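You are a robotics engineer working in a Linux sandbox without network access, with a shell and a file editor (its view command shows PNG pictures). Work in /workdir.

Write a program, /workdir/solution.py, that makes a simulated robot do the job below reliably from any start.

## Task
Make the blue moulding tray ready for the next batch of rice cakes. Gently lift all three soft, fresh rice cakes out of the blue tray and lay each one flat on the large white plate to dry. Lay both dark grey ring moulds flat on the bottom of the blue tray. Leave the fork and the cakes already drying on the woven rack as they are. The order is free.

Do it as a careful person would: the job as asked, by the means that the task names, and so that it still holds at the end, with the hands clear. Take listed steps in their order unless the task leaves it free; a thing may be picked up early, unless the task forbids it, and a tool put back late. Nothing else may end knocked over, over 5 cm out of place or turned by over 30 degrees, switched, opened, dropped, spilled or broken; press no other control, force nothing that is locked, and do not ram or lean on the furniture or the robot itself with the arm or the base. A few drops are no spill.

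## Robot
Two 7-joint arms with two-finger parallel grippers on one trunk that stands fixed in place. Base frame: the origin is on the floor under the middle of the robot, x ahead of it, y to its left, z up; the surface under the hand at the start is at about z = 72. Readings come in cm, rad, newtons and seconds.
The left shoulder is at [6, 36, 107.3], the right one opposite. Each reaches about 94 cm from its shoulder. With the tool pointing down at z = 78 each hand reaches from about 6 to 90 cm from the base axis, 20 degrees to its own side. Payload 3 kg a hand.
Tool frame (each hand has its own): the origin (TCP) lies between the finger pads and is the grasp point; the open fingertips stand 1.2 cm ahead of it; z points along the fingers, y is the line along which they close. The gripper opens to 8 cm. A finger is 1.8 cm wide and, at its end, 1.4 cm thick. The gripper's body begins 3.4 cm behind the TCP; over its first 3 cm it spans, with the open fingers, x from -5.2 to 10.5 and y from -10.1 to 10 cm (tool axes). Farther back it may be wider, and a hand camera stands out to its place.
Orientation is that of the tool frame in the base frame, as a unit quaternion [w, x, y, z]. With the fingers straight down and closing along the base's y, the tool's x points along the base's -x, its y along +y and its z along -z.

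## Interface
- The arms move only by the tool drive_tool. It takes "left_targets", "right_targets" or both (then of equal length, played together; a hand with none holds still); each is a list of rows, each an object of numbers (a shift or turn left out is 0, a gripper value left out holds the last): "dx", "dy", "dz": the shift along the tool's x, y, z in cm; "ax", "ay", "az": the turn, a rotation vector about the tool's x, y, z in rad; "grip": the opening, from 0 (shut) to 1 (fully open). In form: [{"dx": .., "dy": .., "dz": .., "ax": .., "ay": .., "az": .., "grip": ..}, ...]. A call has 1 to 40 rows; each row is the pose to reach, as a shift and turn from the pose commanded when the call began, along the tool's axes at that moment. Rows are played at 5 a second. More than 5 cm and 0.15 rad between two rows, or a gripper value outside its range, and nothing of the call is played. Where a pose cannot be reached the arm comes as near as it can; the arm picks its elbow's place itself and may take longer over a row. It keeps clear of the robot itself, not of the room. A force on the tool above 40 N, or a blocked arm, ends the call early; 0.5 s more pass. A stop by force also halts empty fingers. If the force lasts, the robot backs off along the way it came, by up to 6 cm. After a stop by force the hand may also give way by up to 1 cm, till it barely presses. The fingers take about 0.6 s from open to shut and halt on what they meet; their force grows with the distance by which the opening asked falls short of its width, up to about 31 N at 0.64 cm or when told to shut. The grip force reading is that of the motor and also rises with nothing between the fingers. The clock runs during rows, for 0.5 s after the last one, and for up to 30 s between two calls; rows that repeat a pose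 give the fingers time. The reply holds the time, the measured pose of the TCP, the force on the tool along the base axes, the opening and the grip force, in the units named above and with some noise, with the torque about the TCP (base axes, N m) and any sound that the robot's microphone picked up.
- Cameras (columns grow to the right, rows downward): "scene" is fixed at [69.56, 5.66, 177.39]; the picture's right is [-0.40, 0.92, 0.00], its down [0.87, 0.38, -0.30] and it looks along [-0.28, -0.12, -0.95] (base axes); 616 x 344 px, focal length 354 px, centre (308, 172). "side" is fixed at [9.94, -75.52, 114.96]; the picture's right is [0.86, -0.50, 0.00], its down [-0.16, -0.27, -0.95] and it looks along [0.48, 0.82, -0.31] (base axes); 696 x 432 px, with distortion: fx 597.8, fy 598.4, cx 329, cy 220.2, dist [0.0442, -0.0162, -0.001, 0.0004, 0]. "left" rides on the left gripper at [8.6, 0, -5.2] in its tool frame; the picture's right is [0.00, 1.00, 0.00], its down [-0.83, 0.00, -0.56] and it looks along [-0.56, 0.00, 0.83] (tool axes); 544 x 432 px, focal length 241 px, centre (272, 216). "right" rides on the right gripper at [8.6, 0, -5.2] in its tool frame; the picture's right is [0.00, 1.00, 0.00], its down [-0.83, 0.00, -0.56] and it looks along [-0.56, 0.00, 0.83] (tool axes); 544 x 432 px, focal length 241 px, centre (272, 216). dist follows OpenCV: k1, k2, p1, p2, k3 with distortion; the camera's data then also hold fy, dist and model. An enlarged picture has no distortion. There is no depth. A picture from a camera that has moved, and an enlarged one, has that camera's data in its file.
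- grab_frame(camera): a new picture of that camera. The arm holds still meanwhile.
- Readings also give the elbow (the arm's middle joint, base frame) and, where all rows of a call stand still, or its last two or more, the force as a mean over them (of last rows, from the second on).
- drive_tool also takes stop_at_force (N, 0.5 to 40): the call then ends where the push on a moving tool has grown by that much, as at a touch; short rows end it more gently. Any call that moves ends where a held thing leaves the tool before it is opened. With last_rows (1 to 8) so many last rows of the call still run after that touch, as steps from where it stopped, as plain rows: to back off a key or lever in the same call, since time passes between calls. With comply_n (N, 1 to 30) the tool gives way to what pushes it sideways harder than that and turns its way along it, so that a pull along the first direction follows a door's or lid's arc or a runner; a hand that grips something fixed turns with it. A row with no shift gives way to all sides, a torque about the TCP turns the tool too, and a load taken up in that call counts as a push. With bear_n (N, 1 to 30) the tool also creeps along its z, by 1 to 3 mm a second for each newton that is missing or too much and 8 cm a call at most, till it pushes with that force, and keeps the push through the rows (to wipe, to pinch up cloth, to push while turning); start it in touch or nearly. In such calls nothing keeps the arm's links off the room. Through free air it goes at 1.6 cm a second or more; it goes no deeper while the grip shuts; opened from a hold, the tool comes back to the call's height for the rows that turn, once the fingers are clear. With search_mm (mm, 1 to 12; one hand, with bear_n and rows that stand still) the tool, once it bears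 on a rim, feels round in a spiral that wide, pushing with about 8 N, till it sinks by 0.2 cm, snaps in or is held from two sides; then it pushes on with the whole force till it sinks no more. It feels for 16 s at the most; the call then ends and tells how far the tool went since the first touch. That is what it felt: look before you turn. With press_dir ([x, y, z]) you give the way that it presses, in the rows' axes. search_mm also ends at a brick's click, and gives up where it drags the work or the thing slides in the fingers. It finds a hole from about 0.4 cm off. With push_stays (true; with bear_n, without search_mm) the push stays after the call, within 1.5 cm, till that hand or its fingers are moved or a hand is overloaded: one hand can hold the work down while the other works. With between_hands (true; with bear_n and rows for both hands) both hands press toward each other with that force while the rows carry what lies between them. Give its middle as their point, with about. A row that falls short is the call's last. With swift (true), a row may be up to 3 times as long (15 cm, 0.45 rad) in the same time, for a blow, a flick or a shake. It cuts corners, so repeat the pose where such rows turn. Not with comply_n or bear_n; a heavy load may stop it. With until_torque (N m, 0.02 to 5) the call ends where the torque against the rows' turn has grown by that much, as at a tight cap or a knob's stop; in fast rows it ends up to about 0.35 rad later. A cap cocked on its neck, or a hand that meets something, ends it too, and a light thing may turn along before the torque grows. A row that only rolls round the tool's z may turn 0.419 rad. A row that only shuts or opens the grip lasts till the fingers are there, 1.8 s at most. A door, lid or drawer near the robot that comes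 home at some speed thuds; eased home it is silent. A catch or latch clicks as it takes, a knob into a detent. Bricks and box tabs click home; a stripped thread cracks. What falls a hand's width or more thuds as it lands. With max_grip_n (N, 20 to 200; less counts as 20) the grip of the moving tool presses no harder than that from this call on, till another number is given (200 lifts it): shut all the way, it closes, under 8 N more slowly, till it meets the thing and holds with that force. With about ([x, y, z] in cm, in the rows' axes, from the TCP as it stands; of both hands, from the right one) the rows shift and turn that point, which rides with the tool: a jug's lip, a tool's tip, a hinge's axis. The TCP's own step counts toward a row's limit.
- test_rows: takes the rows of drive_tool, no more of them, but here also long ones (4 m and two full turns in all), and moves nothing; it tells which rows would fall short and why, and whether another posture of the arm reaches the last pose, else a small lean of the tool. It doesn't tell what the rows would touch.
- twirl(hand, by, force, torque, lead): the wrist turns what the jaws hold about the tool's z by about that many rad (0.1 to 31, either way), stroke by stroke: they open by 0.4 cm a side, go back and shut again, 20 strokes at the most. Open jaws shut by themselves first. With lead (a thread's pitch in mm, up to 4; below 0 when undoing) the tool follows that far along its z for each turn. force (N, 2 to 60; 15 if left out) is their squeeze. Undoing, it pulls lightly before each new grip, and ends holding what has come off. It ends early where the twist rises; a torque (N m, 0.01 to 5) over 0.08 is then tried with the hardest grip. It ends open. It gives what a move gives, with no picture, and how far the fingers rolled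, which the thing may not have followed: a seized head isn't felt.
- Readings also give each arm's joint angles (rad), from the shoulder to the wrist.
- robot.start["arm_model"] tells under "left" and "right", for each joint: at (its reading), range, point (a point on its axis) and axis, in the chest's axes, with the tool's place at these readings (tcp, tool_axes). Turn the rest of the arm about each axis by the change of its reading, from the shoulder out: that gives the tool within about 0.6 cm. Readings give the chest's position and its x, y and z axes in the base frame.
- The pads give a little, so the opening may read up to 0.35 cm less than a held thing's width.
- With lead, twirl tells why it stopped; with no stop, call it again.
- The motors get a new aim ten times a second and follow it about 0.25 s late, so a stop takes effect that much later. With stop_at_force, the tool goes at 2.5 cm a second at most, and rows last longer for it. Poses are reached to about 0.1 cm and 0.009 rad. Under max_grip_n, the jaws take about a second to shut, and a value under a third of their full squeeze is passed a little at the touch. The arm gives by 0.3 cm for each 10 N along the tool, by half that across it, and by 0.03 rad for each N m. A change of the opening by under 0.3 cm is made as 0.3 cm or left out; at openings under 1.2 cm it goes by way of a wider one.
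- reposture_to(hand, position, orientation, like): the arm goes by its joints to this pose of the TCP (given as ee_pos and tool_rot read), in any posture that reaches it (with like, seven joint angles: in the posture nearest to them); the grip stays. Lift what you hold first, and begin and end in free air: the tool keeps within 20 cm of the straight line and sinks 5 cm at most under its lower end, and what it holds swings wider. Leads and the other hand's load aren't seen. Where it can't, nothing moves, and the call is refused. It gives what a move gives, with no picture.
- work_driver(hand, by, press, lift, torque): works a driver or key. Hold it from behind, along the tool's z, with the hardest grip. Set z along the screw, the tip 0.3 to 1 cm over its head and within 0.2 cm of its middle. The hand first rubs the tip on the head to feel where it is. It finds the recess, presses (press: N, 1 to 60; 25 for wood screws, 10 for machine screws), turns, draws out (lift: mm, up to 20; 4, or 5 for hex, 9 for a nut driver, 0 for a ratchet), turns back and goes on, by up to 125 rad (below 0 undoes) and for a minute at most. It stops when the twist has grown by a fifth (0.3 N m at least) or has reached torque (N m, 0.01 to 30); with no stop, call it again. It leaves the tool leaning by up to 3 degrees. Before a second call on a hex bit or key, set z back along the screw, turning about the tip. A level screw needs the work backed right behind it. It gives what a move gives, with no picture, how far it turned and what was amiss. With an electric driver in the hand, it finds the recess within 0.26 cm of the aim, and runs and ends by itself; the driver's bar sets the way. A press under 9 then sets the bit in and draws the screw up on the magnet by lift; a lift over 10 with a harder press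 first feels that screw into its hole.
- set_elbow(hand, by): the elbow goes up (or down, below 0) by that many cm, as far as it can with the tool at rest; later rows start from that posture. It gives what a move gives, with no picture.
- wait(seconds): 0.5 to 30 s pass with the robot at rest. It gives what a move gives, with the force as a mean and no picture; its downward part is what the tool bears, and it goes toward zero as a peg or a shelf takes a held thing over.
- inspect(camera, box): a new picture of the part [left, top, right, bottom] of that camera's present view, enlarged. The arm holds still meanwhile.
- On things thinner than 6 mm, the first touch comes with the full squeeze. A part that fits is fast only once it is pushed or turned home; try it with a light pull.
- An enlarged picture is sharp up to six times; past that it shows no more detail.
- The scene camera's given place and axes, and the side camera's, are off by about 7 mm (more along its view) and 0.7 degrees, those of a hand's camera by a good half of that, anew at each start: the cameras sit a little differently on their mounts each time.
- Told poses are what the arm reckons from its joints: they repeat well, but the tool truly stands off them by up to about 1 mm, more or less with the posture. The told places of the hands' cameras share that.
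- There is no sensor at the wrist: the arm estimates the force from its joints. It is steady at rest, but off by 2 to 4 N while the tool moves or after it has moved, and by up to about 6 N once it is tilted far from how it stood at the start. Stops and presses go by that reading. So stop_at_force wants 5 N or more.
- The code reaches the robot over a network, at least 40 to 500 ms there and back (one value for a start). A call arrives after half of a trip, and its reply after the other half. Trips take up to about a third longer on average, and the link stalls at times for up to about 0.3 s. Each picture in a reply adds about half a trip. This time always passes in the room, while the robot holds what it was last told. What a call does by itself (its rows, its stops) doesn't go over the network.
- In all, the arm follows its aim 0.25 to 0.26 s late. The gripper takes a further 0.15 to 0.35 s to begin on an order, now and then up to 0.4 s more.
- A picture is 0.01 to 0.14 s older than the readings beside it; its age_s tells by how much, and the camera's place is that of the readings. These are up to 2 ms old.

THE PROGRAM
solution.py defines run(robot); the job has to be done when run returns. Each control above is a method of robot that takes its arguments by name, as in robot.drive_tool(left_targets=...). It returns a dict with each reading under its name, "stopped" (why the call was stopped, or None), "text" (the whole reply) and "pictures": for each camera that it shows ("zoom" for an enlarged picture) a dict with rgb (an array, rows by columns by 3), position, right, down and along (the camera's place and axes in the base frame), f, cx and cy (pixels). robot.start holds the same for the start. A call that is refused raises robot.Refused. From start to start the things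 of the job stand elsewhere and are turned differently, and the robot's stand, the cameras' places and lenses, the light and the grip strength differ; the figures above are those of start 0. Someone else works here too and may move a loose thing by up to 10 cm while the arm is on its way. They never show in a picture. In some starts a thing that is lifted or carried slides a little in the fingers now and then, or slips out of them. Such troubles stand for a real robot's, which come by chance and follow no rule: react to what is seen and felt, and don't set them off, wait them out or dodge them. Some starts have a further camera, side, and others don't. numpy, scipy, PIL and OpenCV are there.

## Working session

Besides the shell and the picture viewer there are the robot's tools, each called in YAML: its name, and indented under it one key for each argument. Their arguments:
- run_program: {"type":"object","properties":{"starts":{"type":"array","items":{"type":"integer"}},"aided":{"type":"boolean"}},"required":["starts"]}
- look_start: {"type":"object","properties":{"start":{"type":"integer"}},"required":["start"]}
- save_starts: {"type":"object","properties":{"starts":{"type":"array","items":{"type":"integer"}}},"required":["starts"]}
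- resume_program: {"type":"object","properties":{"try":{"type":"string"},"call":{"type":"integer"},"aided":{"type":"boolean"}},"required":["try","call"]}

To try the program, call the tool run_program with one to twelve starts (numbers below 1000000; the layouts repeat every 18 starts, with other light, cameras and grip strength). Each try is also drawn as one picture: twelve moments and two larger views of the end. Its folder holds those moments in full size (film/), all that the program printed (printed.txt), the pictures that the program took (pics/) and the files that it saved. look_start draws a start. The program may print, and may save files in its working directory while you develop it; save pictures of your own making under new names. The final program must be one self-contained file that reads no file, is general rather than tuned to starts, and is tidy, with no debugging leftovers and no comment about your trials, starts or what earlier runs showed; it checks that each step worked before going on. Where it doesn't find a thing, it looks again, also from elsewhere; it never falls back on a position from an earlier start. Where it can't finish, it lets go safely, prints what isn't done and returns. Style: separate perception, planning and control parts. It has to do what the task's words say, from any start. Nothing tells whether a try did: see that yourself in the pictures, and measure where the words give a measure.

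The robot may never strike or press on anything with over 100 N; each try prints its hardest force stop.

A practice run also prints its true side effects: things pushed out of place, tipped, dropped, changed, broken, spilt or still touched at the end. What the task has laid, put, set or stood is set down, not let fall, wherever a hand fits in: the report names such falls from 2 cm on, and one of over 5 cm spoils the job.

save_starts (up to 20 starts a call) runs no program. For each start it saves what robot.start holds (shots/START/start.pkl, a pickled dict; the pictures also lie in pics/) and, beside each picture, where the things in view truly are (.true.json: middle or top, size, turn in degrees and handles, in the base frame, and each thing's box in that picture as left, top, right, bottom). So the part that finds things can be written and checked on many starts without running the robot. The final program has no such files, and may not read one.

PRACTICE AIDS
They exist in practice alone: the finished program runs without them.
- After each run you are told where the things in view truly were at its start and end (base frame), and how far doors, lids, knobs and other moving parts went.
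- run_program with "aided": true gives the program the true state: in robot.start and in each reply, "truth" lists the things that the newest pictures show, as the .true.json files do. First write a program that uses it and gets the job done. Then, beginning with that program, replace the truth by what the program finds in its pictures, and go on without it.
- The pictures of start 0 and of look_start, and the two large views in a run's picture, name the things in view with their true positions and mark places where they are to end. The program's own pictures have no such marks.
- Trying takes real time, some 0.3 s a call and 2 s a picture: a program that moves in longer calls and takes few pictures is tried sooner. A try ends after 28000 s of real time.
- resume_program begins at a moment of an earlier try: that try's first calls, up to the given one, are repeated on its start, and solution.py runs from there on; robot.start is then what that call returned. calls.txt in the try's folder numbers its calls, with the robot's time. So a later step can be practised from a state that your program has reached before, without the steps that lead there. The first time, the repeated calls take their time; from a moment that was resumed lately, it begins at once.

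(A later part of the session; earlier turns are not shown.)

```bash
cd /workdir; ls; ls dev src; cat dev/build.sh; wc -l src/*; cat src/a_head.py src/b_perception.py
```

```text
dev
pics
runs
shots
solution.py
src
src_flip
src_v1
src_v2
src_v3
src_v4
src_v5
src_v5_before
src_v6
src_v7
start0
dev:
build.sh
dry.pkl
dry.py
ed.py
ev2.py
ev_appr.py
ev_cakes.py
ev_close.py
ev_held.py
ev_plate.py
ev_rack.py
ev_scene.py
ev_under.py
ev_under2.py
ev_under3.py
exp_a.py
exp_b.py
exp_body.py
exp_crush.py
exp_dent.py
exp_flip.py
exp_grip.py
exp_hold.py
exp_tilt.py
exp_trace.py
exp_trace2.py
far.py
fault.py
fault2.py
fault3.py
geo.py
hook.py
lib.py
lift_stats.py
lift_table.py
lifts.py
low_data.py
m.png
m2.png
mont.py
only_plate.py
ov.py
ov0.png
ov1.png
ov2.png
pics.py
rp.py
sh.py
sum.py
t1.py
t2.py
t3.py
t4.py
t5.py
t6.py
t7.py
t8.py
t9.py
tc.py
tcol.py
tfit.py
tp.py
tq.py
tr.py

src:
a_head.py
b_perception.py
c_planning.py
d_control.py
e_job.py
#!/bin/bash
# build.sh [dev-hook files...]: final file when no hook is given
cd /workdir
if [ $# -eq 0 ]; then cat src/[a-e]_*.py | grep -v '# DEV$' > solution.py; else cat src/[a-e]_*.py "$@" > solution.py; fi
python3 -m pyflakes solution.py 2>/dev/null; python3 -c "import ast;ast.parse(open('solution.py').read())"; wc -l solution.py
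  200 src/a_head.py
  458 src/b_perception.py
  281 src/c_planning.py
  103 src/d_control.py
  272 src/e_job.py
 1314 total
"""Move the three fresh rice cakes from the blue tray to the white plate, then lay the two
ring moulds in the tray.

Lengths are in cm, angles in rad, places in the robot's base frame. The parts are:
perception (pictures to things), planning (things to hand poses), control (hand poses to
robot calls) and the job, which surveys, moves one thing and surveys again till all is done.
"""
from contextlib import suppress
from dataclasses import dataclass, field, replace
from itertools import combinations, product

import cv2
import numpy as np
from scipy.optimize import minimize
from scipy.spatial.transform import Rotation


@dataclass(frozen=True)
class Kind:
    """A kind of thing to be moved. Its outline shows at the height of its waist. Approach and
    release are openings of the hand; gap is the room left under the fingers as they let go."""
    name: str
    count: int
    destination: str
    radius: float
    height: float
    waist: float
    approach: float
    release: float
    gap: float


CAKE = Kind("rice cake", 3, "plate", radius=2.5, height=1.7, waist=0.65,
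            approach=6.4, release=5.3, gap=0.5)
RING = Kind("ring mould", 2, "tray", radius=2.95, height=1.2, waist=0.6,
            approach=7.4, release=7.0, gap=0.2)
RING_WALL = 0.35
# How much lower a ring may hang once it has tilted in the fingers.
RING_DROOP = 1.8
# A cake is too soft to be felt, so it is held by a set opening that only just carries it,
# and by narrower ones in later attempts.
CAKE_HOLDS = (4.05, 3.9, 3.6)

# What the things lie on.
RACK_Z = 72.0
PLATE_RADIUS, PLATE_WELL, PLATE_SHOULDER = 13.55, 6.7, 8.8
PLATE_FLOOR_Z, PLATE_SHOULDER_Z, PLATE_RIM_Z = 72.8, 74.25, 74.8
TRAY_HALF, TRAY_CORNER = np.array([18.15, 14.0]), 3.0
TRAY_FLOOR_Z, TRAY_RIM_Z = 72.35, 77.25
TRAY_RIM_WIDTH, TRAY_WALL_INSET = 1.3, 3.2

# The robot. The hand's measures are in its tool frame.
SIDES = {"left": 1, "right": -1}
SHOULDER = np.array([6.0, 36.0, 107.3])
WRIST_REACH, WRIST_BACK, WRIST_ASIDE = (26.0, 71.3), 20.73, 8.8
WRIST_TURN, WRIST_TURN_MIDDLE = 2.65, np.pi / 4
FULL_OPENING = 8.0
CAMERA_PLACE = np.array([8.645, 0.0, -5.22])
CAMERA_AXES = np.array([[0.0, 1.0, 0.0], [-0.8271, 0.0, -0.562], [-0.562, 0.0, 0.8271]])


class StepFailed(Exception):
    """A step did not have its effect. The job looks again and goes on from what it sees."""


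class NoRoom(StepFailed):
    """There is no place to lay a thing down."""


def unit(angle):
    return np.stack([np.cos(angle), np.sin(angle)], -1)


def circle(count):
    return unit(np.arange(count) * 2 * np.pi / count)


def grid(centre, half, step):
    ticks = np.arange(-half, half + step / 2, step)
    return np.stack(np.meshgrid(centre[0] + ticks, centre[1] + ticks, indexing="ij"), -1)


def at_height(xy, z):
    xy = np.asarray(xy, float)
    return np.concatenate([xy, np.broadcast_to(z, xy.shape[:-1])[..., None]], -1)


def distance(a, b):
    """Horizontal distance."""
    return np.linalg.norm(np.asarray(a)[..., :2] - np.asarray(b)[..., :2], axis=-1)


@dataclass
class Tray:
    xy: np.ndarray
    yaw: float
    rim_z = TRAY_RIM_Z
    floor_inset = TRAY_WALL_INSET

    @property
    def axes(self):
        return np.array([unit(self.yaw), unit(self.yaw + np.pi / 2)])

    def inset(self, xy):
        """How far points lie inside the outer edge (below 0: outside)."""
        beyond = np.abs((np.asarray(xy) - self.xy) @ self.axes.T) - (TRAY_HALF - TRAY_CORNER)
        return (TRAY_CORNER - np.linalg.norm(np.maximum(beyond, 0), axis=-1)
                - np.minimum(beyond.max(-1), 0))

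    def height(self, xy):
        return np.interp(self.inset(xy), [TRAY_RIM_WIDTH, TRAY_WALL_INSET],
                         [TRAY_RIM_Z, TRAY_FLOOR_Z])

    def outline(self):
        """Points along the four straight outer edges, and their outward normals."""
        points, normals = [], []
        for axis, sign in product((0, 1), (1, -1)):
            length = TRAY_HALF[1 - axis] - TRAY_CORNER
            for along in np.arange(-length, length, 0.7):
                normals.append(sign * self.axes[axis])
                points.append(self.xy + normals[-1] * TRAY_HALF[axis]
                              + along * self.axes[1 - axis])
        return np.array(points), np.array(normals)


@dataclass
class Plate:
    xy: np.ndarray
    rim_z = PLATE_RIM_Z
    floor_inset = PLATE_RADIUS - PLATE_WELL

    def inset(self, xy):
        """How far points lie inside the outer edge (below 0: outside)."""
        return PLATE_RADIUS - distance(xy, self.xy)

    def height(self, xy):
        return np.interp(distance(xy, self.xy), [PLATE_WELL, PLATE_SHOULDER, PLATE_RADIUS],
                         [PLATE_FLOOR_Z, PLATE_SHOULDER_Z, PLATE_RIM_Z])


@dataclass(eq=False)
class Thing:
    """A cake or a ring on a support ("tray", "plate" or "rack"), whose height there is ground.
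    Its match is the share of its outline that was seen."""
    kind: Kind
    support: str
    xy: np.ndarray
    ground: float
    match: float = 0.0

    def among(self, things):
        """Whether one of these things lies at the same place."""
        return any(distance(self.xy, other.xy) < 2 for other in things)


@dataclass
class Scene:
    """What is known of the work place. Dishes are the tray and the plate, by name. To be left
    alone are the clutter in the tray (its top points) and the drying cakes (their middles)."""
    dishes: dict = field(default_factory=dict)
    things: list = field(default_factory=list)
    clutter: np.ndarray = field(default_factory=lambda: np.zeros((0, 3)))
    drying: list = field(default_factory=list)

    def of_kind(self, kind):
        return [thing for thing in self.things if thing.kind is kind]

    def on(self, support):
        return [thing for thing in self.things if thing.support == support]

    def without(self, thing):
        return replace(self, things=[other for other in self.things if other is not thing])

    def ground(self, support, xy):
        return RACK_Z if support == "rack" else float(self.dishes[support].height(xy))

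    def add(self, things):
        """Take in newly seen things; each replaces what was known at its place."""
        self.things = things + [old for old in self.things if not old.among(things)]

    def keep_best_seen(self):
        """Keep no more things of each kind than there are."""
        self.things = [thing for kind in (CAKE, RING) for thing in
                       sorted(self.of_kind(kind), key=lambda thing: -thing.match)[:kind.count]]

    def trim_drying(self):
        """No drying cake lies where one of the things does."""
        self.drying = [place for place in self.drying if all(
            distance(place, thing.xy) > thing.kind.radius + 1.5 for thing in self.things)]

    def move_dish(self, name, dish):
        """Take in the new place of a dish. What lies in it has gone along."""
        shift = dish.xy - self.dishes[name].xy
        self.dishes[name] = dish
        for thing in self.on(name):
            thing.xy = thing.xy + shift
        if name == "tray":
            self.clutter = self.clutter + at_height(shift, 0)


# ---------------------------------------------------------------------------- perception

OUTLINE_BLUR = 0.6


def blur(image, sigma):
    return cv2.GaussianBlur(image.astype(np.float32), (0, 0), sigma)


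def disc(radius, step):
    return cv2.getStructuringElement(cv2.MORPH_ELLIPSE, (2 * round(radius / step) + 1,) * 2)


def lookup(image, pixels):
    """Interpolated values of an image at pixel places given in an array of rows by columns."""
    return cv2.remap(image, (pixels - 0.5).astype(np.float32), None, cv2.INTER_LINEAR)


def tool_pixels(picture, points, mount_error):
    """Where points of the tool frame show in a hand camera's picture."""
    local = (points - CAMERA_PLACE - mount_error) @ CAMERA_AXES.T
    return picture["f"] * local[..., :2] / local[..., 2:] + [picture["cx"], picture["cy"]]


def measure_mount_error(picture, opening):
    """How far the camera truly sits from its told place, from the outline of the dark finger
    pads. Gives the shift in the tool frame and the quality of the match."""
    inner, outer = opening / 2 + 0.05, opening / 2 + 0.94
    shoulder, front, back, low, high = opening / 2 + 0.82, 0.88, -0.82, 0.93, -0.59
    edges = np.array([[(front, outer, low), (front, outer, high)],
                      [(front, shoulder, high), (back, shoulder, high)],
                      [(front, inner, low), (front, outer, low)],
                      [(back, shoulder, high), (back, inner, high)]])
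    edges = np.concatenate([edges, edges * [1, -1, 1]])
    pads = np.repeat([[front, opening / 2 + 0.5, high], [front, -opening / 2 - 0.5, high]], 4, 0)
    ends = tool_pixels(picture, edges, 0)
    normals = (ends[:, 1] - ends[:, 0])[:, ::-1] * [-1, 1]
    normals /= np.linalg.norm(normals, axis=1, keepdims=True)
    normals *= np.sign(((ends[:, 0] - tool_pixels(picture, pads, 0)) * normals).sum(1))[:, None]
    shares = np.linspace(0.12, 0.88, 10)[:, None]
    points = (edges[:, :1] + shares * (edges[:, 1:] - edges[:, :1])).reshape(-1, 3)
    normals = np.repeat(normals, len(shares), 0)
    light = np.log(blur(picture["rgb"].max(2), 0.8) + 10)

    def match(shifts, gap, gain):
        pixels = tool_pixels(picture, points, shifts[:, None])
        rise = lookup(light, pixels + gap * normals) - lookup(light, pixels - gap * normals)
        return np.tanh(gain * rise).mean(1)

    ticks = np.arange(-1.4, 1.41, 0.1)
    shifts = np.array(list(product(ticks, ticks, ticks)))
    rough = shifts[np.argmax(match(shifts, 2.5, 2.0))]
    fine = minimize(lambda shift: -match(shift[None], 1.2, 0.7)[0], rough, method="Nelder-Mead",
                    options={"initial_simplex": rough + 0.04 * np.eye(4, 3), "xatol": 0.003})
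    return fine.x, -fine.fun


class View:
    """A hand camera's picture, as feature images that are read at points of the room."""

    def __init__(self, picture, mount_error, opening, holding=False):
        self.picture, self.mount_error = picture, mount_error
        self.axes = np.array([picture["right"], picture["down"], picture["along"]], float)
        self.position = picture["position"] + (CAMERA_AXES @ mount_error) @ self.axes
        red, green, blue = np.moveaxis(np.log(blur(picture["rgb"], 1.0) + 12), 2, 0)
        self.light = np.log(blur(picture["rgb"].mean(2), 0.6) + 12)
        self.blue = np.minimum(green, blue) - red - 3 * np.maximum(green - blue - 0.08, 0)
        self.green = green - np.maximum(red, blue)
        self.cool = blue - red
        self.white = np.minimum(np.minimum(red, green), blue)
        self.uncovered = self._uncovered(opening, holding)

    def _uncovered(self, opening, holding):
        """The part of the picture that neither the hand nor its load hides."""
        mask = np.zeros(self.light.shape, np.uint8)
        mask[2:int(0.915 * len(mask)), 2:-2] = 1
        levels = [(1.3, 1.1, -0.2, 1.7), (-0.8, 1.1, -0.2, 1.8), (-3.5, 1.5, 0.6, 3.2)]
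        solids = [[(x * half, side * (opening / 2 + y), z)
                   for z, half, *span in pair for x in (1, -1) for y in span]
                  for side in (1, -1) for pair in (levels[:2], levels[1:])]
        if holding:
            solids.append(np.concatenate([at_height(3.3 * circle(16), z) for z in (-0.7, 2.0)]))
        for solid in solids:
            pixels = tool_pixels(self.picture, np.array(solid), self.mount_error)
            cv2.fillConvexPoly(mask, cv2.convexHull(np.round(pixels).astype(np.int32)), 0)
        return mask

    def pixels(self, points):
        local = (points - self.position) @ self.axes.T
        pixels = self.picture["f"] * local[..., :2] / np.maximum(local[..., 2:], 1e-3)
        return np.clip(pixels + [self.picture["cx"], self.picture["cy"]], 0, self.light.shape[::-1])

    def sees(self, points):
        """Which points of the room are in sight."""
        columns, rows = np.moveaxis(self.pixels(points).astype(int), -1, 0)
        return np.pad(self.uncovered, (0, 1))[rows, columns] > 0

    def read(self, feature, xy, z):
        """A feature's values at points (rows by columns) of height z, and which are in sight."""
        points = at_height(xy, z)
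        return lookup(feature, self.pixels(points)), self.sees(points)

    def slant(self, xy, z):
        """Sideways run of the line of sight for each cm of height."""
        return (xy - self.position[:2]) / (self.position[2] - z)

    def footprint(self, half, step):
        """A grid over the piece of the work top that the camera looks at."""
        ahead = self.axes[2] - 0.2 * self.axes[1]
        middle = self.position + ahead * (RACK_Z - self.position[2]) / ahead[2]
        return grid(middle[:2], half, step)

    def scale(self, xy, z):
        """Pixels for each cm at a place."""
        return self.picture["f"] / max((at_height(xy, z) - self.position) @ self.axes[2], 5.0)

    def grain(self, scale):
        """Feature image of rice grains: how much the light varies in the direction in which it
        varies least, so that the edges of shadows do not count."""
        down, across = np.gradient(blur(self.light, 0.05 * scale))
        a, b, c = (blur(term, 0.2 * scale) for term in (down ** 2, across ** 2, down * across))
        return scale * np.sqrt(np.maximum(a + b - np.hypot(a - b, 2 * c), 0))


def edge_offsets(view, feature, points, normals, z, reach, least):
    """Where the feature falls most steeply along each normal, and whether it falls by least.
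    Also tells which of these lines are in sight."""
    steps = np.linspace(-reach, reach, 41)
    values, seen = view.read(feature, points[:, None] + steps[:, None] * normals[:, None], z)
    values = cv2.blur(values, (3, 1))
    fall = np.maximum(values[:, :-4] - values[:, 4:], 0)
< truncated lines 432-450 >
...ep):
    """Copies of a map that hold the values found at this radius, one for each direction."""
    return np.array([np.roll(values, tuple(-np.round(radius * way / step).astype(int)), (0, 1))
                     for way in circle(count)])


def peaks(score, xy, least, spacing):
    """Places of the highest scores, best first, at least a spacing apart."""
    score, places = score.copy(), []
    while score.max() > least:
        places.append(xy[np.unravel_index(score.argmax(), score.shape)])
        score[distance(xy, places[-1]) < spacing] = least
    return places


def track_tray(view, tray):
    """The tray's pose refined on its edges, or None if the edges in sight are not there."""
    for span in (1.5, 0.8):
        points, normals = tray.outline()
        offsets, found, seen = edge_offsets(view, view.blue, points, normals, TRAY_RIM_Z,
                                            span, 0.05)
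        arms = points - tray.xy
        turn = (arms[:, 0] * normals[:, 1] - arms[:, 1] * normals[:, 0]) / 10
        rise = (view.slant(points, TRAY_RIM_Z) * normals).sum(1)
        change, agree = robust_solve(np.column_stack([normals, turn, rise]), offsets, found, 0.15,
                                     [2.0, 2.0, 2.0, 5.0])
        if agree.sum() < max(0.6 * seen.sum(), 8):
            return None
        tray = Tray(tray.xy + change[:2], tray.yaw + change[2] / 10)
    return tray


def find_tray(view):
    """The tray: a blue rectangle of the right size, wholly in sight."""
    step = 0.3
    xy = view.footprint(50, step)
    blue, seen = view.read(view.blue, xy, TRAY_RIM_Z)
    mask = cv2.morphologyEx(((blue > 0.3) & seen).astype(np.uint8), cv2.MORPH_OPEN, np.ones((3, 3)))
    count, labels, stats, _ = cv2.connectedComponentsWithStats(mask)
    if count < 2:
        return None
    patch = xy[labels == 1 + stats[1:, cv2.CC_STAT_AREA].argmax()].astype(np.float32)
    centre, size, degrees = cv2.minAreaRect(patch)
    if np.abs(np.sort(size)[::-1] - 2 * TRAY_HALF).max() > 2.5:
        return None
    return track_tray(view, Tray(np.array(centre), np.radians(degrees + 90 * (size[1] > size[0]))))


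def track_plate(view, plate):
    """The plate's place refined on its outline, or None if the outline is not there."""
    normals = circle(96)
    for span in (1.5, 1.0):
        points = plate.xy + PLATE_RADIUS * normals
        offsets, found, seen = edge_offsets(view, view.white, points, normals, PLATE_RIM_Z,
                                            span, 0.06)
        rise = (view.slant(points, PLATE_RIM_Z) * normals).sum(1)
        change, agree = robust_solve(np.column_stack([normals, rise]), offsets, found, 0.2,
                                     [0.3, 0.3, 0.5])
        if agree.sum() < max(0.6 * seen.sum(), 20) or abs(change[2]) > 1.2:
            return None
        plate = Plate(plate.xy + change[:2])
    return plate


def find_plate(view):
    """The plate: a disc of the right size that is whiter than what lies round it."""
    step = 0.5
    xy = view.footprint(60, step)
    white, seen = view.read(view.white, xy, PLATE_RIM_Z)
    inner, outer = (shifted(white, PLATE_RADIUS + d, 48, step) for d in (-0.9, 0.9))
    both = np.logical_and(*(shifted(seen, PLATE_RADIUS + d, 48, step) for d in (-0.9, 0.9)))
    score = (np.tanh((inner - outer) / 0.3) * both).sum(0) / np.maximum(both.sum(0), 22)
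    plates = (track_plate(view, Plate(place)) for place in peaks(score, xy, 0.5, 4)[:3])
    return next(filter(None, plates), None)


FIND_DISH = {"tray": find_tray, "plate": find_plate}


def support_map(view, scene, support, step):
    """A grid over a support, the height of its ground, and the cells that show that support."""
    if support == "rack":
        xy, ground = view.footprint(min(50, 1.6 * (view.position[2] - RACK_Z)), step), RACK_Z
    else:
        centre = scene.dishes[support].xy
        xy, ground = grid(centre, 22, step), scene.ground(support, centre)
    level = ground + 0.7
    shows = view.sees(at_height(xy, level))
    for name, dish in scene.dishes.items():
        inset = dish.inset(xy - view.slant(xy, level) * (dish.rim_z - level))
        shows &= inset > 0.7 if name == support else (inset < -0.3) | (support == "tray")
    return xy, ground, shows


def cake_feature(view, support, place, z):
    """The feature in which rice stands out from this support, and by how much at least."""
    scale = view.scale(place, z)
    if support == "tray":
        return -view.blue, 0.3
    if support == "plate":
        return np.log(view.grain(scale) + 0.02) - 6 * blur(view.cool, 0.15 * scale), 1.2
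    evenly_light = cv2.morphologyEx(view.light, cv2.MORPH_OPEN, disc(0.9, 1 / scale))
    return blur(view.cool + 0.25 * evenly_light, 0.15 * scale), 0.2


def ring_feature(view, support):
    """The feature in which a ring stands out from this support, and by how much at least."""
    if support == "tray":
        return -view.blue, 0.12
    if support == "plate":
        return -view.white, 0.3
    return view.cool, 0.05


def refine(view, scene, kind, support, xy):
    """A thing measured on its outline near a place, or None if no such outline is there."""
    level = scene.ground(support, xy) + kind.waist
    if kind is CAKE:
        feature, contrast = cake_feature(view, support, xy, level)
        half_height, least, enough = 0.35, 0.12 * contrast, 0.6
    else:
        feature, contrast = ring_feature(view, support)
        half_height, least, enough = RING.height / 2, 0.4 * contrast, 0.45
    normals = circle(48)
    oval = unit(2 * np.arctan2(normals[:, 1], normals[:, 0]))
    terms = np.column_stack([normals, np.ones(len(normals)), oval])
    for span in (1.0, 0.7, 0.7):
        smear = half_height * np.abs(normals @ view.slant(xy, level))
        points = xy + (kind.radius + smear)[:, None] * normals
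        offsets, found, _ = edge_offsets(view, feature, points, normals, level, span, least)
        change, agree = robust_solve(terms, offsets, found, 0.18, [0.1, 0.1, 0.3, 2.0, 2.0])
        xy = xy + change[:2]
    if agree.mean() < enough:
        return None
    return Thing(kind, support, xy, scene.ground(support, xy), agree.mean())


def cake_places(view, scene, support):
    """Middles of discs of rice. In a dish they stand out from the whole of it; on the patchy
    weave of the rack only from what lies next to them."""
    step = 0.2
    xy, ground, shows = support_map(view, scene, support, step)
    if not shows.any():
        return []
    feature, contrast = cake_feature(view, support, xy[shows].mean(0), ground)
    values = view.read(feature, xy, ground + CAKE.waist)[0]
    if support != "rack":
        rice = blur(shows & (values > np.percentile(values[shows], 35) + contrast), 0.25 / step)
        depth = step * cv2.distanceTransform((rice > 0.5).astype(np.uint8), cv2.DIST_L2, 5)
        return peaks(np.where(depth < 4.5, blur(depth, 0.3 / step), 0), xy, 1.4, 3.6)
    radii = CAKE.radius - 0.6, CAKE.radius + 0.7
    inner, outer = (shifted(values, radius, 24, step) for radius in radii)
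    both = np.logical_and(*(shifted(shows, radius, 24, step) for radius in radii))
    falls = np.clip((np.minimum(inner, blur(values, 3)) - outer) / contrast, -0.5, 1)
    score = shows * (falls * both).sum(0) / np.maximum(both.sum(0), 14)
    return peaks(blur(score, 1), xy, 0.48, 4)


def ring_places(view, scene, support):
    """Middles of grey circles that differ from the support both inside and outside."""
    step = 0.2
    xy, ground, shows = support_map(view, scene, support, step)
    feature, contrast = ring_feature(view, support)
    level = ground + RING.waist
    values = blur(view.read(feature, xy, level)[0], 0.6)
    shows &= view.read(view.green, xy, level)[0] < 0.12
    radius = RING.radius - RING_WALL / 2
    wall, inner, outer = (shifted(values, radius + d, 20, step) for d in (0, -1.1, 1.1))
    standing_out = np.where(shifted(shows, radius, 20, step), wall - np.maximum(inner, outer), 0)
    return peaks(np.sort(standing_out, axis=0)[5:12].mean(0), xy, contrast, 4)


def find_things(view, scene, kind, support):
    """The things of one kind that a view shows on a support, the best seen first."""
    places = (cake_places if kind is CAKE else ring_places)(view, scene, support)
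    candidates = filter(None, (refine(view, scene, kind, support, place) for place in places))
    things = []
    for thing in sorted(candidates, key=lambda thing: -thing.match):
        if all(distance(thing.xy, other.xy) > 1.4 * kind.radius for other in things):
            things.append(thing)
    return things


def find_clutter(view, scene):
    """Top points of what else lies in the tray: the fork, but not loose grains."""
    step = 0.25
    xy, ground, shows = support_map(view, scene, "tray", step)
    blue = view.read(view.blue, xy, ground + 0.6)[0]
    mask = shows & (blue < 0.75 * cv2.morphologyEx(blue, cv2.MORPH_CLOSE, np.ones((17, 17))))
    for thing in scene.things:
        mask &= distance(xy, thing.xy) > thing.kind.radius + OUTLINE_BLUR
    _, labels, stats, _ = cv2.connectedComponentsWithStats(mask.astype(np.uint8))
    mask &= stats[labels, cv2.CC_STAT_AREA] * step ** 2 > 3.5
    return at_height(xy[mask], ground + 1.5)


def observe(view, scene, support, kinds):
    """Add what a view shows on a support to the scene. Gives the things seen."""
    things = [thing for kind in kinds for thing in find_things(view, scene, kind, support)]
    scene.add(things)
    if support == "tray":
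        out_of_sight = scene.clutter[~view.sees(scene.clutter)]
        scene.clutter = np.concatenate([find_clutter(view, scene), out_of_sight])
    return things


def read_scene(views):
    """The scene that some views show. Where they differ on a dish, the nearer view counts."""
    scene = Scene()
    for name, find in FIND_DISH.items():
        sightings = {distance(view.position, dish.xy): dish
                     for view, dish in zip(views, map(find, views)) if dish}
        if sightings:
            scene.dishes[name] = sightings[min(sightings)]
    for name, dish in scene.dishes.items():
        for view in sorted(views, key=lambda view: -distance(view.position, dish.xy)):
            observe(view, scene, name, (CAKE, RING))
    rings = [ring for view in views for ring in find_things(view, scene, RING, "rack")]
    for ring in sorted(rings, key=lambda ring: ring.match):
        scene.add([ring])
    scene.keep_best_seen()
    scene.drying = [place for view in views for place in cake_places(view, scene, "rack")]
    scene.trim_drying()
    return scene


def add_stray_cakes(views, scene, drying):
    """Add fresh cakes that have fallen onto the rack on the way from the tray to the plate.
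    Drying holds the middles of the cakes that were on the rack at the outset."""
    way = np.linspace(scene.dishes["tray"].xy, scene.dishes["plate"].xy, 20)
    strays = [cake for view in views for cake in find_things(view, scene, CAKE, "rack")
              if distance(way, cake.xy).min() < PLATE_RADIUS + CAKE.radius
              and all(distance(place, cake.xy) > CAKE.radius for place in drying)]
    for cake in sorted(strays, key=lambda cake: -cake.match):
        if len(scene.of_kind(CAKE)) < CAKE.count and not cake.among(scene.things):
            scene.add([cake])
    scene.trim_drying()


def missing(scene):
    """The names of what the job needs and the scene lacks."""
    return ([name for name in FIND_DISH if name not in scene.dishes]
            + [kind.name for kind in (CAKE, RING) if len(scene.of_kind(kind)) < kind.count])


def tray_stays(view, tray):
    """Whether, seen from close by, the blue ends where the tray's edge should be."""
    step = 0.5
    xy = grid(view.position, 22, step)
    blue, seen = view.read(view.blue, xy, TRAY_RIM_Z)
    slant = view.slant(xy, TRAY_RIM_Z)
    margin = 0.7 + 0.4 * np.linalg.norm(slant, axis=-1)
    at_rim, at_floor = tray.inset(xy), tray.inset(xy + slant * (TRAY_RIM_Z - TRAY_FLOOR_Z))
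    lacking = (at_rim > margin) & (at_floor < TRAY_WALL_INSET) & (blue < 0.15)
    excess = (at_rim < -margin) & (at_floor < 0) & (blue > 0.3)
    LOG("tray_stays", (seen & lacking).sum() * step ** 2, (seen & excess).sum() * step ** 2)  # DEV
    return (seen & (lacking | excess)).sum() * step ** 2 < 8


def plate_stays(view, plate):
    """Whether, seen from close by, the white ends where the plate's edge should be. The plate
    may stand a little askew, so a slanting view is given more leeway."""
    normals = circle(192)
    points = plate.xy + PLATE_RADIUS * normals
    leeway = 1 + np.abs((view.slant(points, PLATE_RIM_Z) * normals).sum(1, keepdims=True))
    _, found, seen = edge_offsets(view, view.white, points, leeway * normals, PLATE_RIM_Z,
                                  0.6, 0.06)
    LOG("plate outline", found.sum(), seen.sum())  # DEV
    return found.sum() >= 0.85 * seen.sum()


DISH_STAYS = {"tray": tray_stays, "plate": plate_stays}


def held_patch(view, feature, rows, columns):
    """The part of a feature image round the top of a cake between the fingers."""
    column, row = tool_pixels(view.picture, np.array([0.4, 0, 0.1]), view.mount_error).astype(int)
    return feature[row - rows:row + rows, column - columns:column + columns]


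def shows_rice(view):
    """Whether grains of rice fill the space between the fingers."""
    grain = view.grain(view.picture["f"] / np.linalg.norm(CAMERA_PLACE))
    LOG("grain", round(float(np.percentile(held_patch(view, grain, 20, 30), 25)), 2))  # DEV
    return np.percentile(held_patch(view, grain, 20, 30), 25) > 0.3


def shows_underside(view):
    """Whether a held cake is upside down. Its top is lumpy, while its underside is flat, with
    thin white grains in a tan ground."""
    fine, lumps, light, cool = (held_patch(view, feature, 20, 30).ravel() for feature in (
        view.light - blur(view.light, 1.5), blur(view.light, 3) - blur(view.light, 6),
        view.light - blur(view.light, 3), view.cool - blur(view.cool, 3)))
    LOG("under", round(float(fine.std() / lumps.std() * np.corrcoef(light, cool)[0, 1]), 2))  # DEV
    return fine.std() / lumps.std() * np.corrcoef(light, cool)[0, 1] > 1.4


def cake_slide(before, after, least_likeness=-1):
    """How far the pattern of grains between the fingers has slid from one view to the next.
    Infinity if it is not found again with the least likeness asked for."""
    likeness = cv2.matchTemplate(held_patch(after, blur(after.light, 1.0), 50, 45),
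                                 held_patch(before, blur(before.light, 1.0), 20, 30),
                                 cv2.TM_CCOEFF_NORMED)
    shift = np.unravel_index(likeness.argmax(), likeness.shape) - np.array(likeness.shape) // 2
    pixels_per_cm = before.picture["f"] * CAMERA_PLACE[0] / (CAMERA_PLACE @ CAMERA_PLACE)
    LOG("NCC", round(float(likeness.max()), 2), shift)  # DEV
    return np.linalg.norm(shift) / pixels_per_cm if likeness.max() > least_likeness else np.inf
```

```bash
cd /workdir; sed -n 108,140p src/b_perception.py; cat src/c_planning.py
```

```text
        """A grid over the piece of the work top that the camera looks at."""
        ahead = self.axes[2] - 0.2 * self.axes[1]
        middle = self.position + ahead * (RACK_Z - self.position[2]) / ahead[2]
        return grid(middle[:2], half, step)

    def scale(self, xy, z):
        """Pixels for each cm at a place."""
        return self.picture["f"] / max((at_height(xy, z) - self.position) @ self.axes[2], 5.0)

    def grain(self, scale):
        """Feature image of rice grains: how much the light varies in the direction in which it
        varies least, so that the edges of shadows do not count."""
        down, across = np.gradient(blur(self.light, 0.05 * scale))
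        a, b, c = (blur(term, 0.2 * scale) for term in (down ** 2, across ** 2, down * across))
        return scale * np.sqrt(np.maximum(a + b - np.hypot(a - b, 2 * c), 0))


def edge_offsets(view, feature, points, normals, z, reach, least):
    """Where the feature falls most steeply along each normal, and whether it falls by least.
    Also tells which of these lines are in sight."""
    steps = np.linspace(-reach, reach, 41)
    values, seen = view.read(feature, points[:, None] + steps[:, None] * normals[:, None], z)
    values = cv2.blur(values, (3, 1))
    fall = np.maximum(values[:, :-4] - values[:, 4:], 0)
    near_peak = np.abs(np.arange(fall.shape[1]) - fall.argmax(1)[:, None]) <= 3
    weights = fall ** 2 * near_peak + 1e-12
    offsets = (weights * steps[2:-2]).sum(1) / weights.sum(1)
    seen = seen.all(1)
    return offsets, seen & (fall.max(1) > least), seen


def robust_solve(terms, offsets, found, tolerance, stiffness=0.01):
    """Least squares that ignores stray offsets. Gives the solution and the rows that agree."""
# ------------------------------------------------------------------------------ planning

CARRY_Z, SURVEY_Z, TURNING_DISTANCE = 80.8, 112.0, 54.0
TILTS = [(0, 0.025), (0, -0.025)] + [(pitch, 0) for pitch in np.arange(-0.7, 0.35, 0.1)]
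CROWDING_COSTS = {0.2: 12.0, 0.6: 2.5, 1.0: 1.0, 1.6: 0.4}
HIGHEST_COST, NO_PLACE_COST = 16.0, 150.0


@dataclass
class Pose:
    """A pose of the TCP. Its angles are heading, pitch and roll. With all three 0 the fingers
    point down and the camera looks ahead; a pitch below 0 raises the camera."""
    position: np.ndarray
    angles: np.ndarray

    def moved(self, by):
        return Pose(self.position + by, self.angles)

    def raised(self, by):
        return self.moved([0, 0, by])

    def aloft(self, load=None):
        """The pose itself, or straight above it at the height at which this load is carried."""
        return self.raised(max(CARRY_Z + RING_DROOP * (load is RING) - self.position[2], 0))


def rotation(angles):
    return Rotation.from_euler("ZYX", np.multiply(angles, [1, -1, 1])).as_matrix() * [-1, 1, -1]


def shoulder(side):
    return SHOULDER * [1, SIDES[side], 1]


def nearer_side(*places):
    return min(SIDES, key=lambda side: distance(np.array(places), shoulder(side)).max())


def middle_heading(side, position):
    """The heading in the middle of the range through which the wrist can turn at a place."""
    offset = position - shoulder(side)
    return np.arctan2(offset[..., 1], offset[..., 0]) - SIDES[side] * WRIST_TURN_MIDDLE


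def reachable(side, position, angles, slack=0.0):
    along = rotation(angles)[..., 2]
    offset = position - shoulder(side)
    aside = offset - along * (offset * along).sum(-1, keepdims=True)
    aside /= np.linalg.norm(aside, axis=-1, keepdims=True)
    stretch = np.linalg.norm(offset - WRIST_BACK * along - WRIST_ASIDE * aside, axis=-1)
    twist = np.abs(angles[..., 0] - middle_heading(side, position))
    return ((WRIST_REACH[0] - slack < stretch) & (stretch < WRIST_REACH[1] + slack)
            & (twist < WRIST_TURN + slack / 4))


def camera_pose(xy, pitch):
    """The pose that puts the hand's camera high above a place."""
    angles = np.array([0.0, pitch, 0.0])
    return Pose(at_height(xy, SURVEY_Z) - rotation(angles) @ CAMERA_PLACE, angles)


def park_pose(side):
    return Pose(np.array([60.0, 45.0 * SIDES[side], 105.0]), np.zeros(3))


def hand_outline(narrow, wide):
    """Points on the underside of the hand, with the fingers anywhere between two openings."""
    def slab(x_range, y_range, z, step):
        ticks = [np.linspace(low, high, int(np.ceil((high - low) / step)) + 1)
                 for low, high in (x_range, y_range)]
        return at_height(list(product(*ticks)), z)

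    finger = np.concatenate([slab((-half, half), (narrow / 2, wide / 2 + thickness), z, step)
                             for z, half, thickness, step in
                             ((1.2, 0.9, 1.4, 0.5), (-0.4, 1.0, 1.9, 1.0), (-1.9, 1.3, 2.6, 1.0))])
    body = [slab((-2.0, 2.0), (-9.6, 9.6), -3.45, 1.0),
            slab((-3.2, 3.2), (-10.1, 10.1), -4.5, 2.0),
            slab((-5.2, -3.2), (-5.0, 5.0), -4.5, 1.2),
            slab((3.2, 10.3), (-2.5, 2.5), -4.9, 1.2)]
    return np.concatenate([finger, finger * [1, -1, 1], *body])


class Terrain:
    """A height map of all that the hand could meet round a place."""
    HALF, STEP = 30, 0.2

    def __init__(self, scene, centre):
        xy = grid(centre, self.HALF, self.STEP)
        self.corner = xy[0, 0]
        height = np.full(xy.shape[:2], RACK_Z)
        for dish in scene.dishes.values():
            height = np.maximum(height, np.where(dish.inset(xy) > 0, dish.height(xy), 0))
        drying = [Thing(CAKE, "rack", place, RACK_Z) for place in scene.drying]
        for thing in scene.things + drying:
            if distance(thing.xy, centre) < self.HALF:
                covered = distance(xy, thing.xy) < thing.kind.radius
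                height[covered] = np.maximum(height[covered], thing.ground + thing.kind.height)
        np.maximum.at(height, self._cells(scene.clutter), scene.clutter[:, 2])
        self.widened = {margin: cv2.dilate(height, disc(margin, self.STEP))
                        for margin in CROWDING_COSTS}

    def _cells(self, points):
        cells = np.round((points[..., :2] - self.corner) / self.STEP).astype(int)
        cells = np.clip(cells, 0, round(2 * self.HALF / self.STEP))
        return cells[..., 0], cells[..., 1]

    def crowding(self, points):
        """For each set of points, a cost that grows as they come near to anything."""
        cells = self._cells(points)
        depths = {margin: (height[cells] - points[..., 2]).max(-1)
                  for margin, height in self.widened.items()}
        return sum(cost * np.clip(depths[margin] / 0.3, 0, 1)
                   for margin, cost in CROWDING_COSTS.items())


@dataclass(frozen=True)
class Stance:
    """How the fingers stand round a thing: their range of openings, how far ahead of the TCP its
    middle lies, and the gaps under the fingertips that will do, each with a cost."""
    openings: tuple
    depth: float
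    gaps: dict


def grasp_stance(kind):
    return Stance((2 * kind.radius, kind.approach), 0.55, {0.02: 0.0, 0.37: 6.3})


def release_stance(kind):
    return Stance((kind.release - 1.2, kind.release), 1.3,
                  {kind.gap + more: 5 * more for more in (0.0, 0.4, 0.8, 1.3)})


class HandPlanner:
    """Chooses how the hand of one side stands with its fingers round a place. It prefers room,
    and angles like the given ones. Balks are earlier poses that could not be taken; their
    headings are shunned."""

    def __init__(self, side, terrain, stance, like, balks):
        self.side, self.terrain, self.balks = side, terrain, balks
        options = np.array([(heading, *tilt, *gap) for heading, tilt, gap in
                            product(np.arange(-4.5, 4.6, 0.15), TILTS, stance.gaps.items())])
        changes = np.abs(options[:, :3] - like)
        costs = changes @ [0.12, 5.0, 120.0] + 2.0 * (changes[:, 1] > 0.05) + options[:, 4]
        order = np.argsort(costs)
        self.angles, self.costs = options[order, :3], costs[order]
        turns = rotation(self.angles)
        self.outlines = hand_outline(*stance.openings) @ turns.transpose(0, 2, 1)
        self.offsets = -stance.depth * turns[..., 2]
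        self.offsets[:, 2] = options[order, 3] - self.outlines[..., 2].min(1)

    def best(self, xy, ground):
        """The cheapest pose and its cost; None and infinity where there is none."""
        positions = at_height(xy, ground) + self.offsets
        costs = self.costs.copy()
        for balk in self.balks:
            if distance(balk.position, xy) < 2:
                costs += 4 * (np.abs(np.sin(self.angles[:, 0] - balk.angles[0])) < 0.4)
        options = np.flatnonzero(reachable(self.side, positions, self.angles))
        pose, least = None, HIGHEST_COST
        for batch in np.split(options, range(60, len(options), 60)):
            if not len(batch) or self.costs[batch[0]] >= least:
                break
            outlines = self.outlines[batch] + positions[batch, None]
            totals = costs[batch] + self.terrain.crowding(outlines)
            if totals.min() < least:
                chosen = batch[totals.argmin()]
                pose, least = Pose(positions[chosen], self.angles[chosen]), totals.min()
        return pose, least if pose else np.inf


def side_for(scene, thing):
    return nearer_side(thing.xy, scene.dishes[thing.kind.destination].xy)


def plan_grasp(scene, thing, side, heading, balks):
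    """The pose in which to take a thing, and its cost."""
    terrain = Terrain(scene.without(thing), thing.xy)
    planner = HandPlanner(side, terrain, grasp_stance(thing.kind), (heading, 0, 0), balks)
    return planner.best(thing.xy, thing.ground)


def way_out(scene, thing):
    """The least sideways shift that frees a thing from under the rims of the dishes beside it."""
    shifts = grid((0, 0), 3, 0.2).reshape(-1, 2)
    covered = sum(np.maximum(dish.inset(thing.xy + shifts) + thing.kind.radius + 0.7, 0)
                  for name, dish in scene.dishes.items() if name != thing.support)
    return shifts[np.argmin(distance(shifts, (0, 0)) + 3 * covered)]


def spot_options(scene, kind):
    """Places in the destination where a thing could lie flat, and a cost for each."""
    dish = scene.dishes[kind.destination]
    if kind is CAKE:
        radii = np.array([2.0, 3.7, 4.2, 4.7])
        spots = (dish.xy + radii[:, None, None] * circle(24)).reshape(-1, 2)
        return spots, np.repeat([1.0, 0.0, 0.5, 3.0], 24)
    spots = dish.xy + grid((0, 0), 10, 2.5).reshape(-1, 2) @ dish.axes
    spots = spots[dish.inset(spots) > dish.floor_inset + kind.radius + 1.0]
    return spots, 0.05 * distance(spots, dish.xy)


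def gap_cost(gap):
    """The cost of a gap between a laid thing and its neighbour."""
    return np.interp(gap, [0.1, 0.2, 0.6, 1.3, 3.0], [2 * NO_PLACE_COST, 12.0, 3.0, 0.3, 0.0])


def plan_set_down(scene, kind, side, like, balks):
    """The pose in which to lay a thing down so that room is left for those still to come."""
    dish, laid = scene.dishes[kind.destination], scene.on(kind.destination)
    spots, costs = spot_options(scene, kind)
    for thing in laid:
        costs = costs + gap_cost(distance(spots, thing.xy) - kind.radius - thing.kind.radius)
    to_clutter = distance(spots[:, None], scene.clutter).min(1, initial=np.inf)
    costs = costs + gap_cost(to_clutter - kind.radius - 1.0)
    spots, costs = spots[costs < HIGHEST_COST], costs[costs < HIGHEST_COST]
    planner = HandPlanner(side, Terrain(scene, dish.xy), release_stance(kind), like, balks)
    plans = [planner.best(spot, scene.ground(kind.destination, spot)) for spot in spots]
    costs = costs + [cost for _, cost in plans]
    if not np.isfinite(costs).any():
        raise NoRoom(f"no free place in reach for a {kind.name}")
    costs = np.minimum(costs, NO_PLACE_COST)
    to_come = np.clip(kind.count - sum(thing.kind is kind for thing in laid), 1, len(spots))
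    sets = np.array(list(combinations(range(len(spots)), to_come)))
    totals = costs[sets].sum(1)
    for first, second in combinations(sets.T, 2):
        totals += gap_cost(distance(spots[first], spots[second]) - 2 * kind.radius)
    chosen = [plans[index][0] for index in sets[totals.argmin()] if plans[index][0]]
    return min(chosen, key=lambda pose: (pose.angles[1], -distance(pose.position, shoulder(side))))


def lies_well(scene, thing):
    """Whether a thing lies on the level floor of its destination, and on nothing else."""
    if thing.support != thing.kind.destination:
        return False
    dish, radius = scene.dishes[thing.support], thing.kind.radius
    overhang = 1.2 if thing.kind is CAKE else 0.2
    return (dish.inset(thing.xy) > dish.floor_inset + radius - overhang
            and (distance(scene.clutter, thing.xy) > radius + OUTLINE_BLUR + 0.25).all()
            and all(distance(thing.xy, other.xy) > 0.85 * (radius + other.kind.radius)
                    for other in scene.on(thing.support) if other is not thing))


def next_in_turn(scene, things, to_lay_anew, balks):
    """Cakes come before rings. Of these, first come those that must be laid anew, then those
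    still to be brought, and last those that only seem to lie badly; among equals the easiest."""
    def turn(thing):
        return (thing.kind is RING, not thing.among(to_lay_anew),
                thing.support == thing.kind.destination)

    return min((thing for thing in things if turn(thing) == min(map(turn, things))),
               key=lambda thing: plan_grasp(scene, thing, side_for(scene, thing), 0, balks)[1])


def route(side, start, goal):
    """Poses from start to goal. If the hand cannot turn within reach on the straight way, it
    turns at an easy distance from the shoulder."""
    if all(reachable(side, pose.position, pose.angles, slack=0.4)
           for pose in eased_path([start, goal], 2.0, 0.1)):
        return [start, goal]
    outward = ((start.position + goal.position) / 2 - shoulder(side))[:2]
    place = at_height(shoulder(side)[:2] + TURNING_DISTANCE * outward / np.linalg.norm(outward),
                      max(start.position[2], goal.position[2]))
    return [start, Pose(place, start.angles), Pose(place, goal.angles), goal]


def eased_path(poses, step, turn):
    """Poses along straight legs that start and end gently, at most step and turn apart."""
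    knots = np.array([[*pose.position, *pose.angles] for pose in poses])
    legs = np.diff(knots, axis=0)
    efforts = np.maximum(np.linalg.norm(legs[:, :3], axis=1) / step,
                         np.abs(legs[:, 3:]).sum(1) / turn)
    marks = np.concatenate([[0], np.cumsum(efforts + 1e-6)])
    speeds = np.ones(int(np.ceil(marks[-1])) + 3)
    for count, share in enumerate((0.25, 0.5, 0.75)[:len(speeds) // 2]):
        speeds[[count, -1 - count]] = share
    samples = np.cumsum(speeds) * marks[-1] / speeds.sum()
    rows = np.column_stack([np.interp(samples, marks, column) for column in knots.T])
    return [Pose(row[:3], row[3:]) for row in rows]
```

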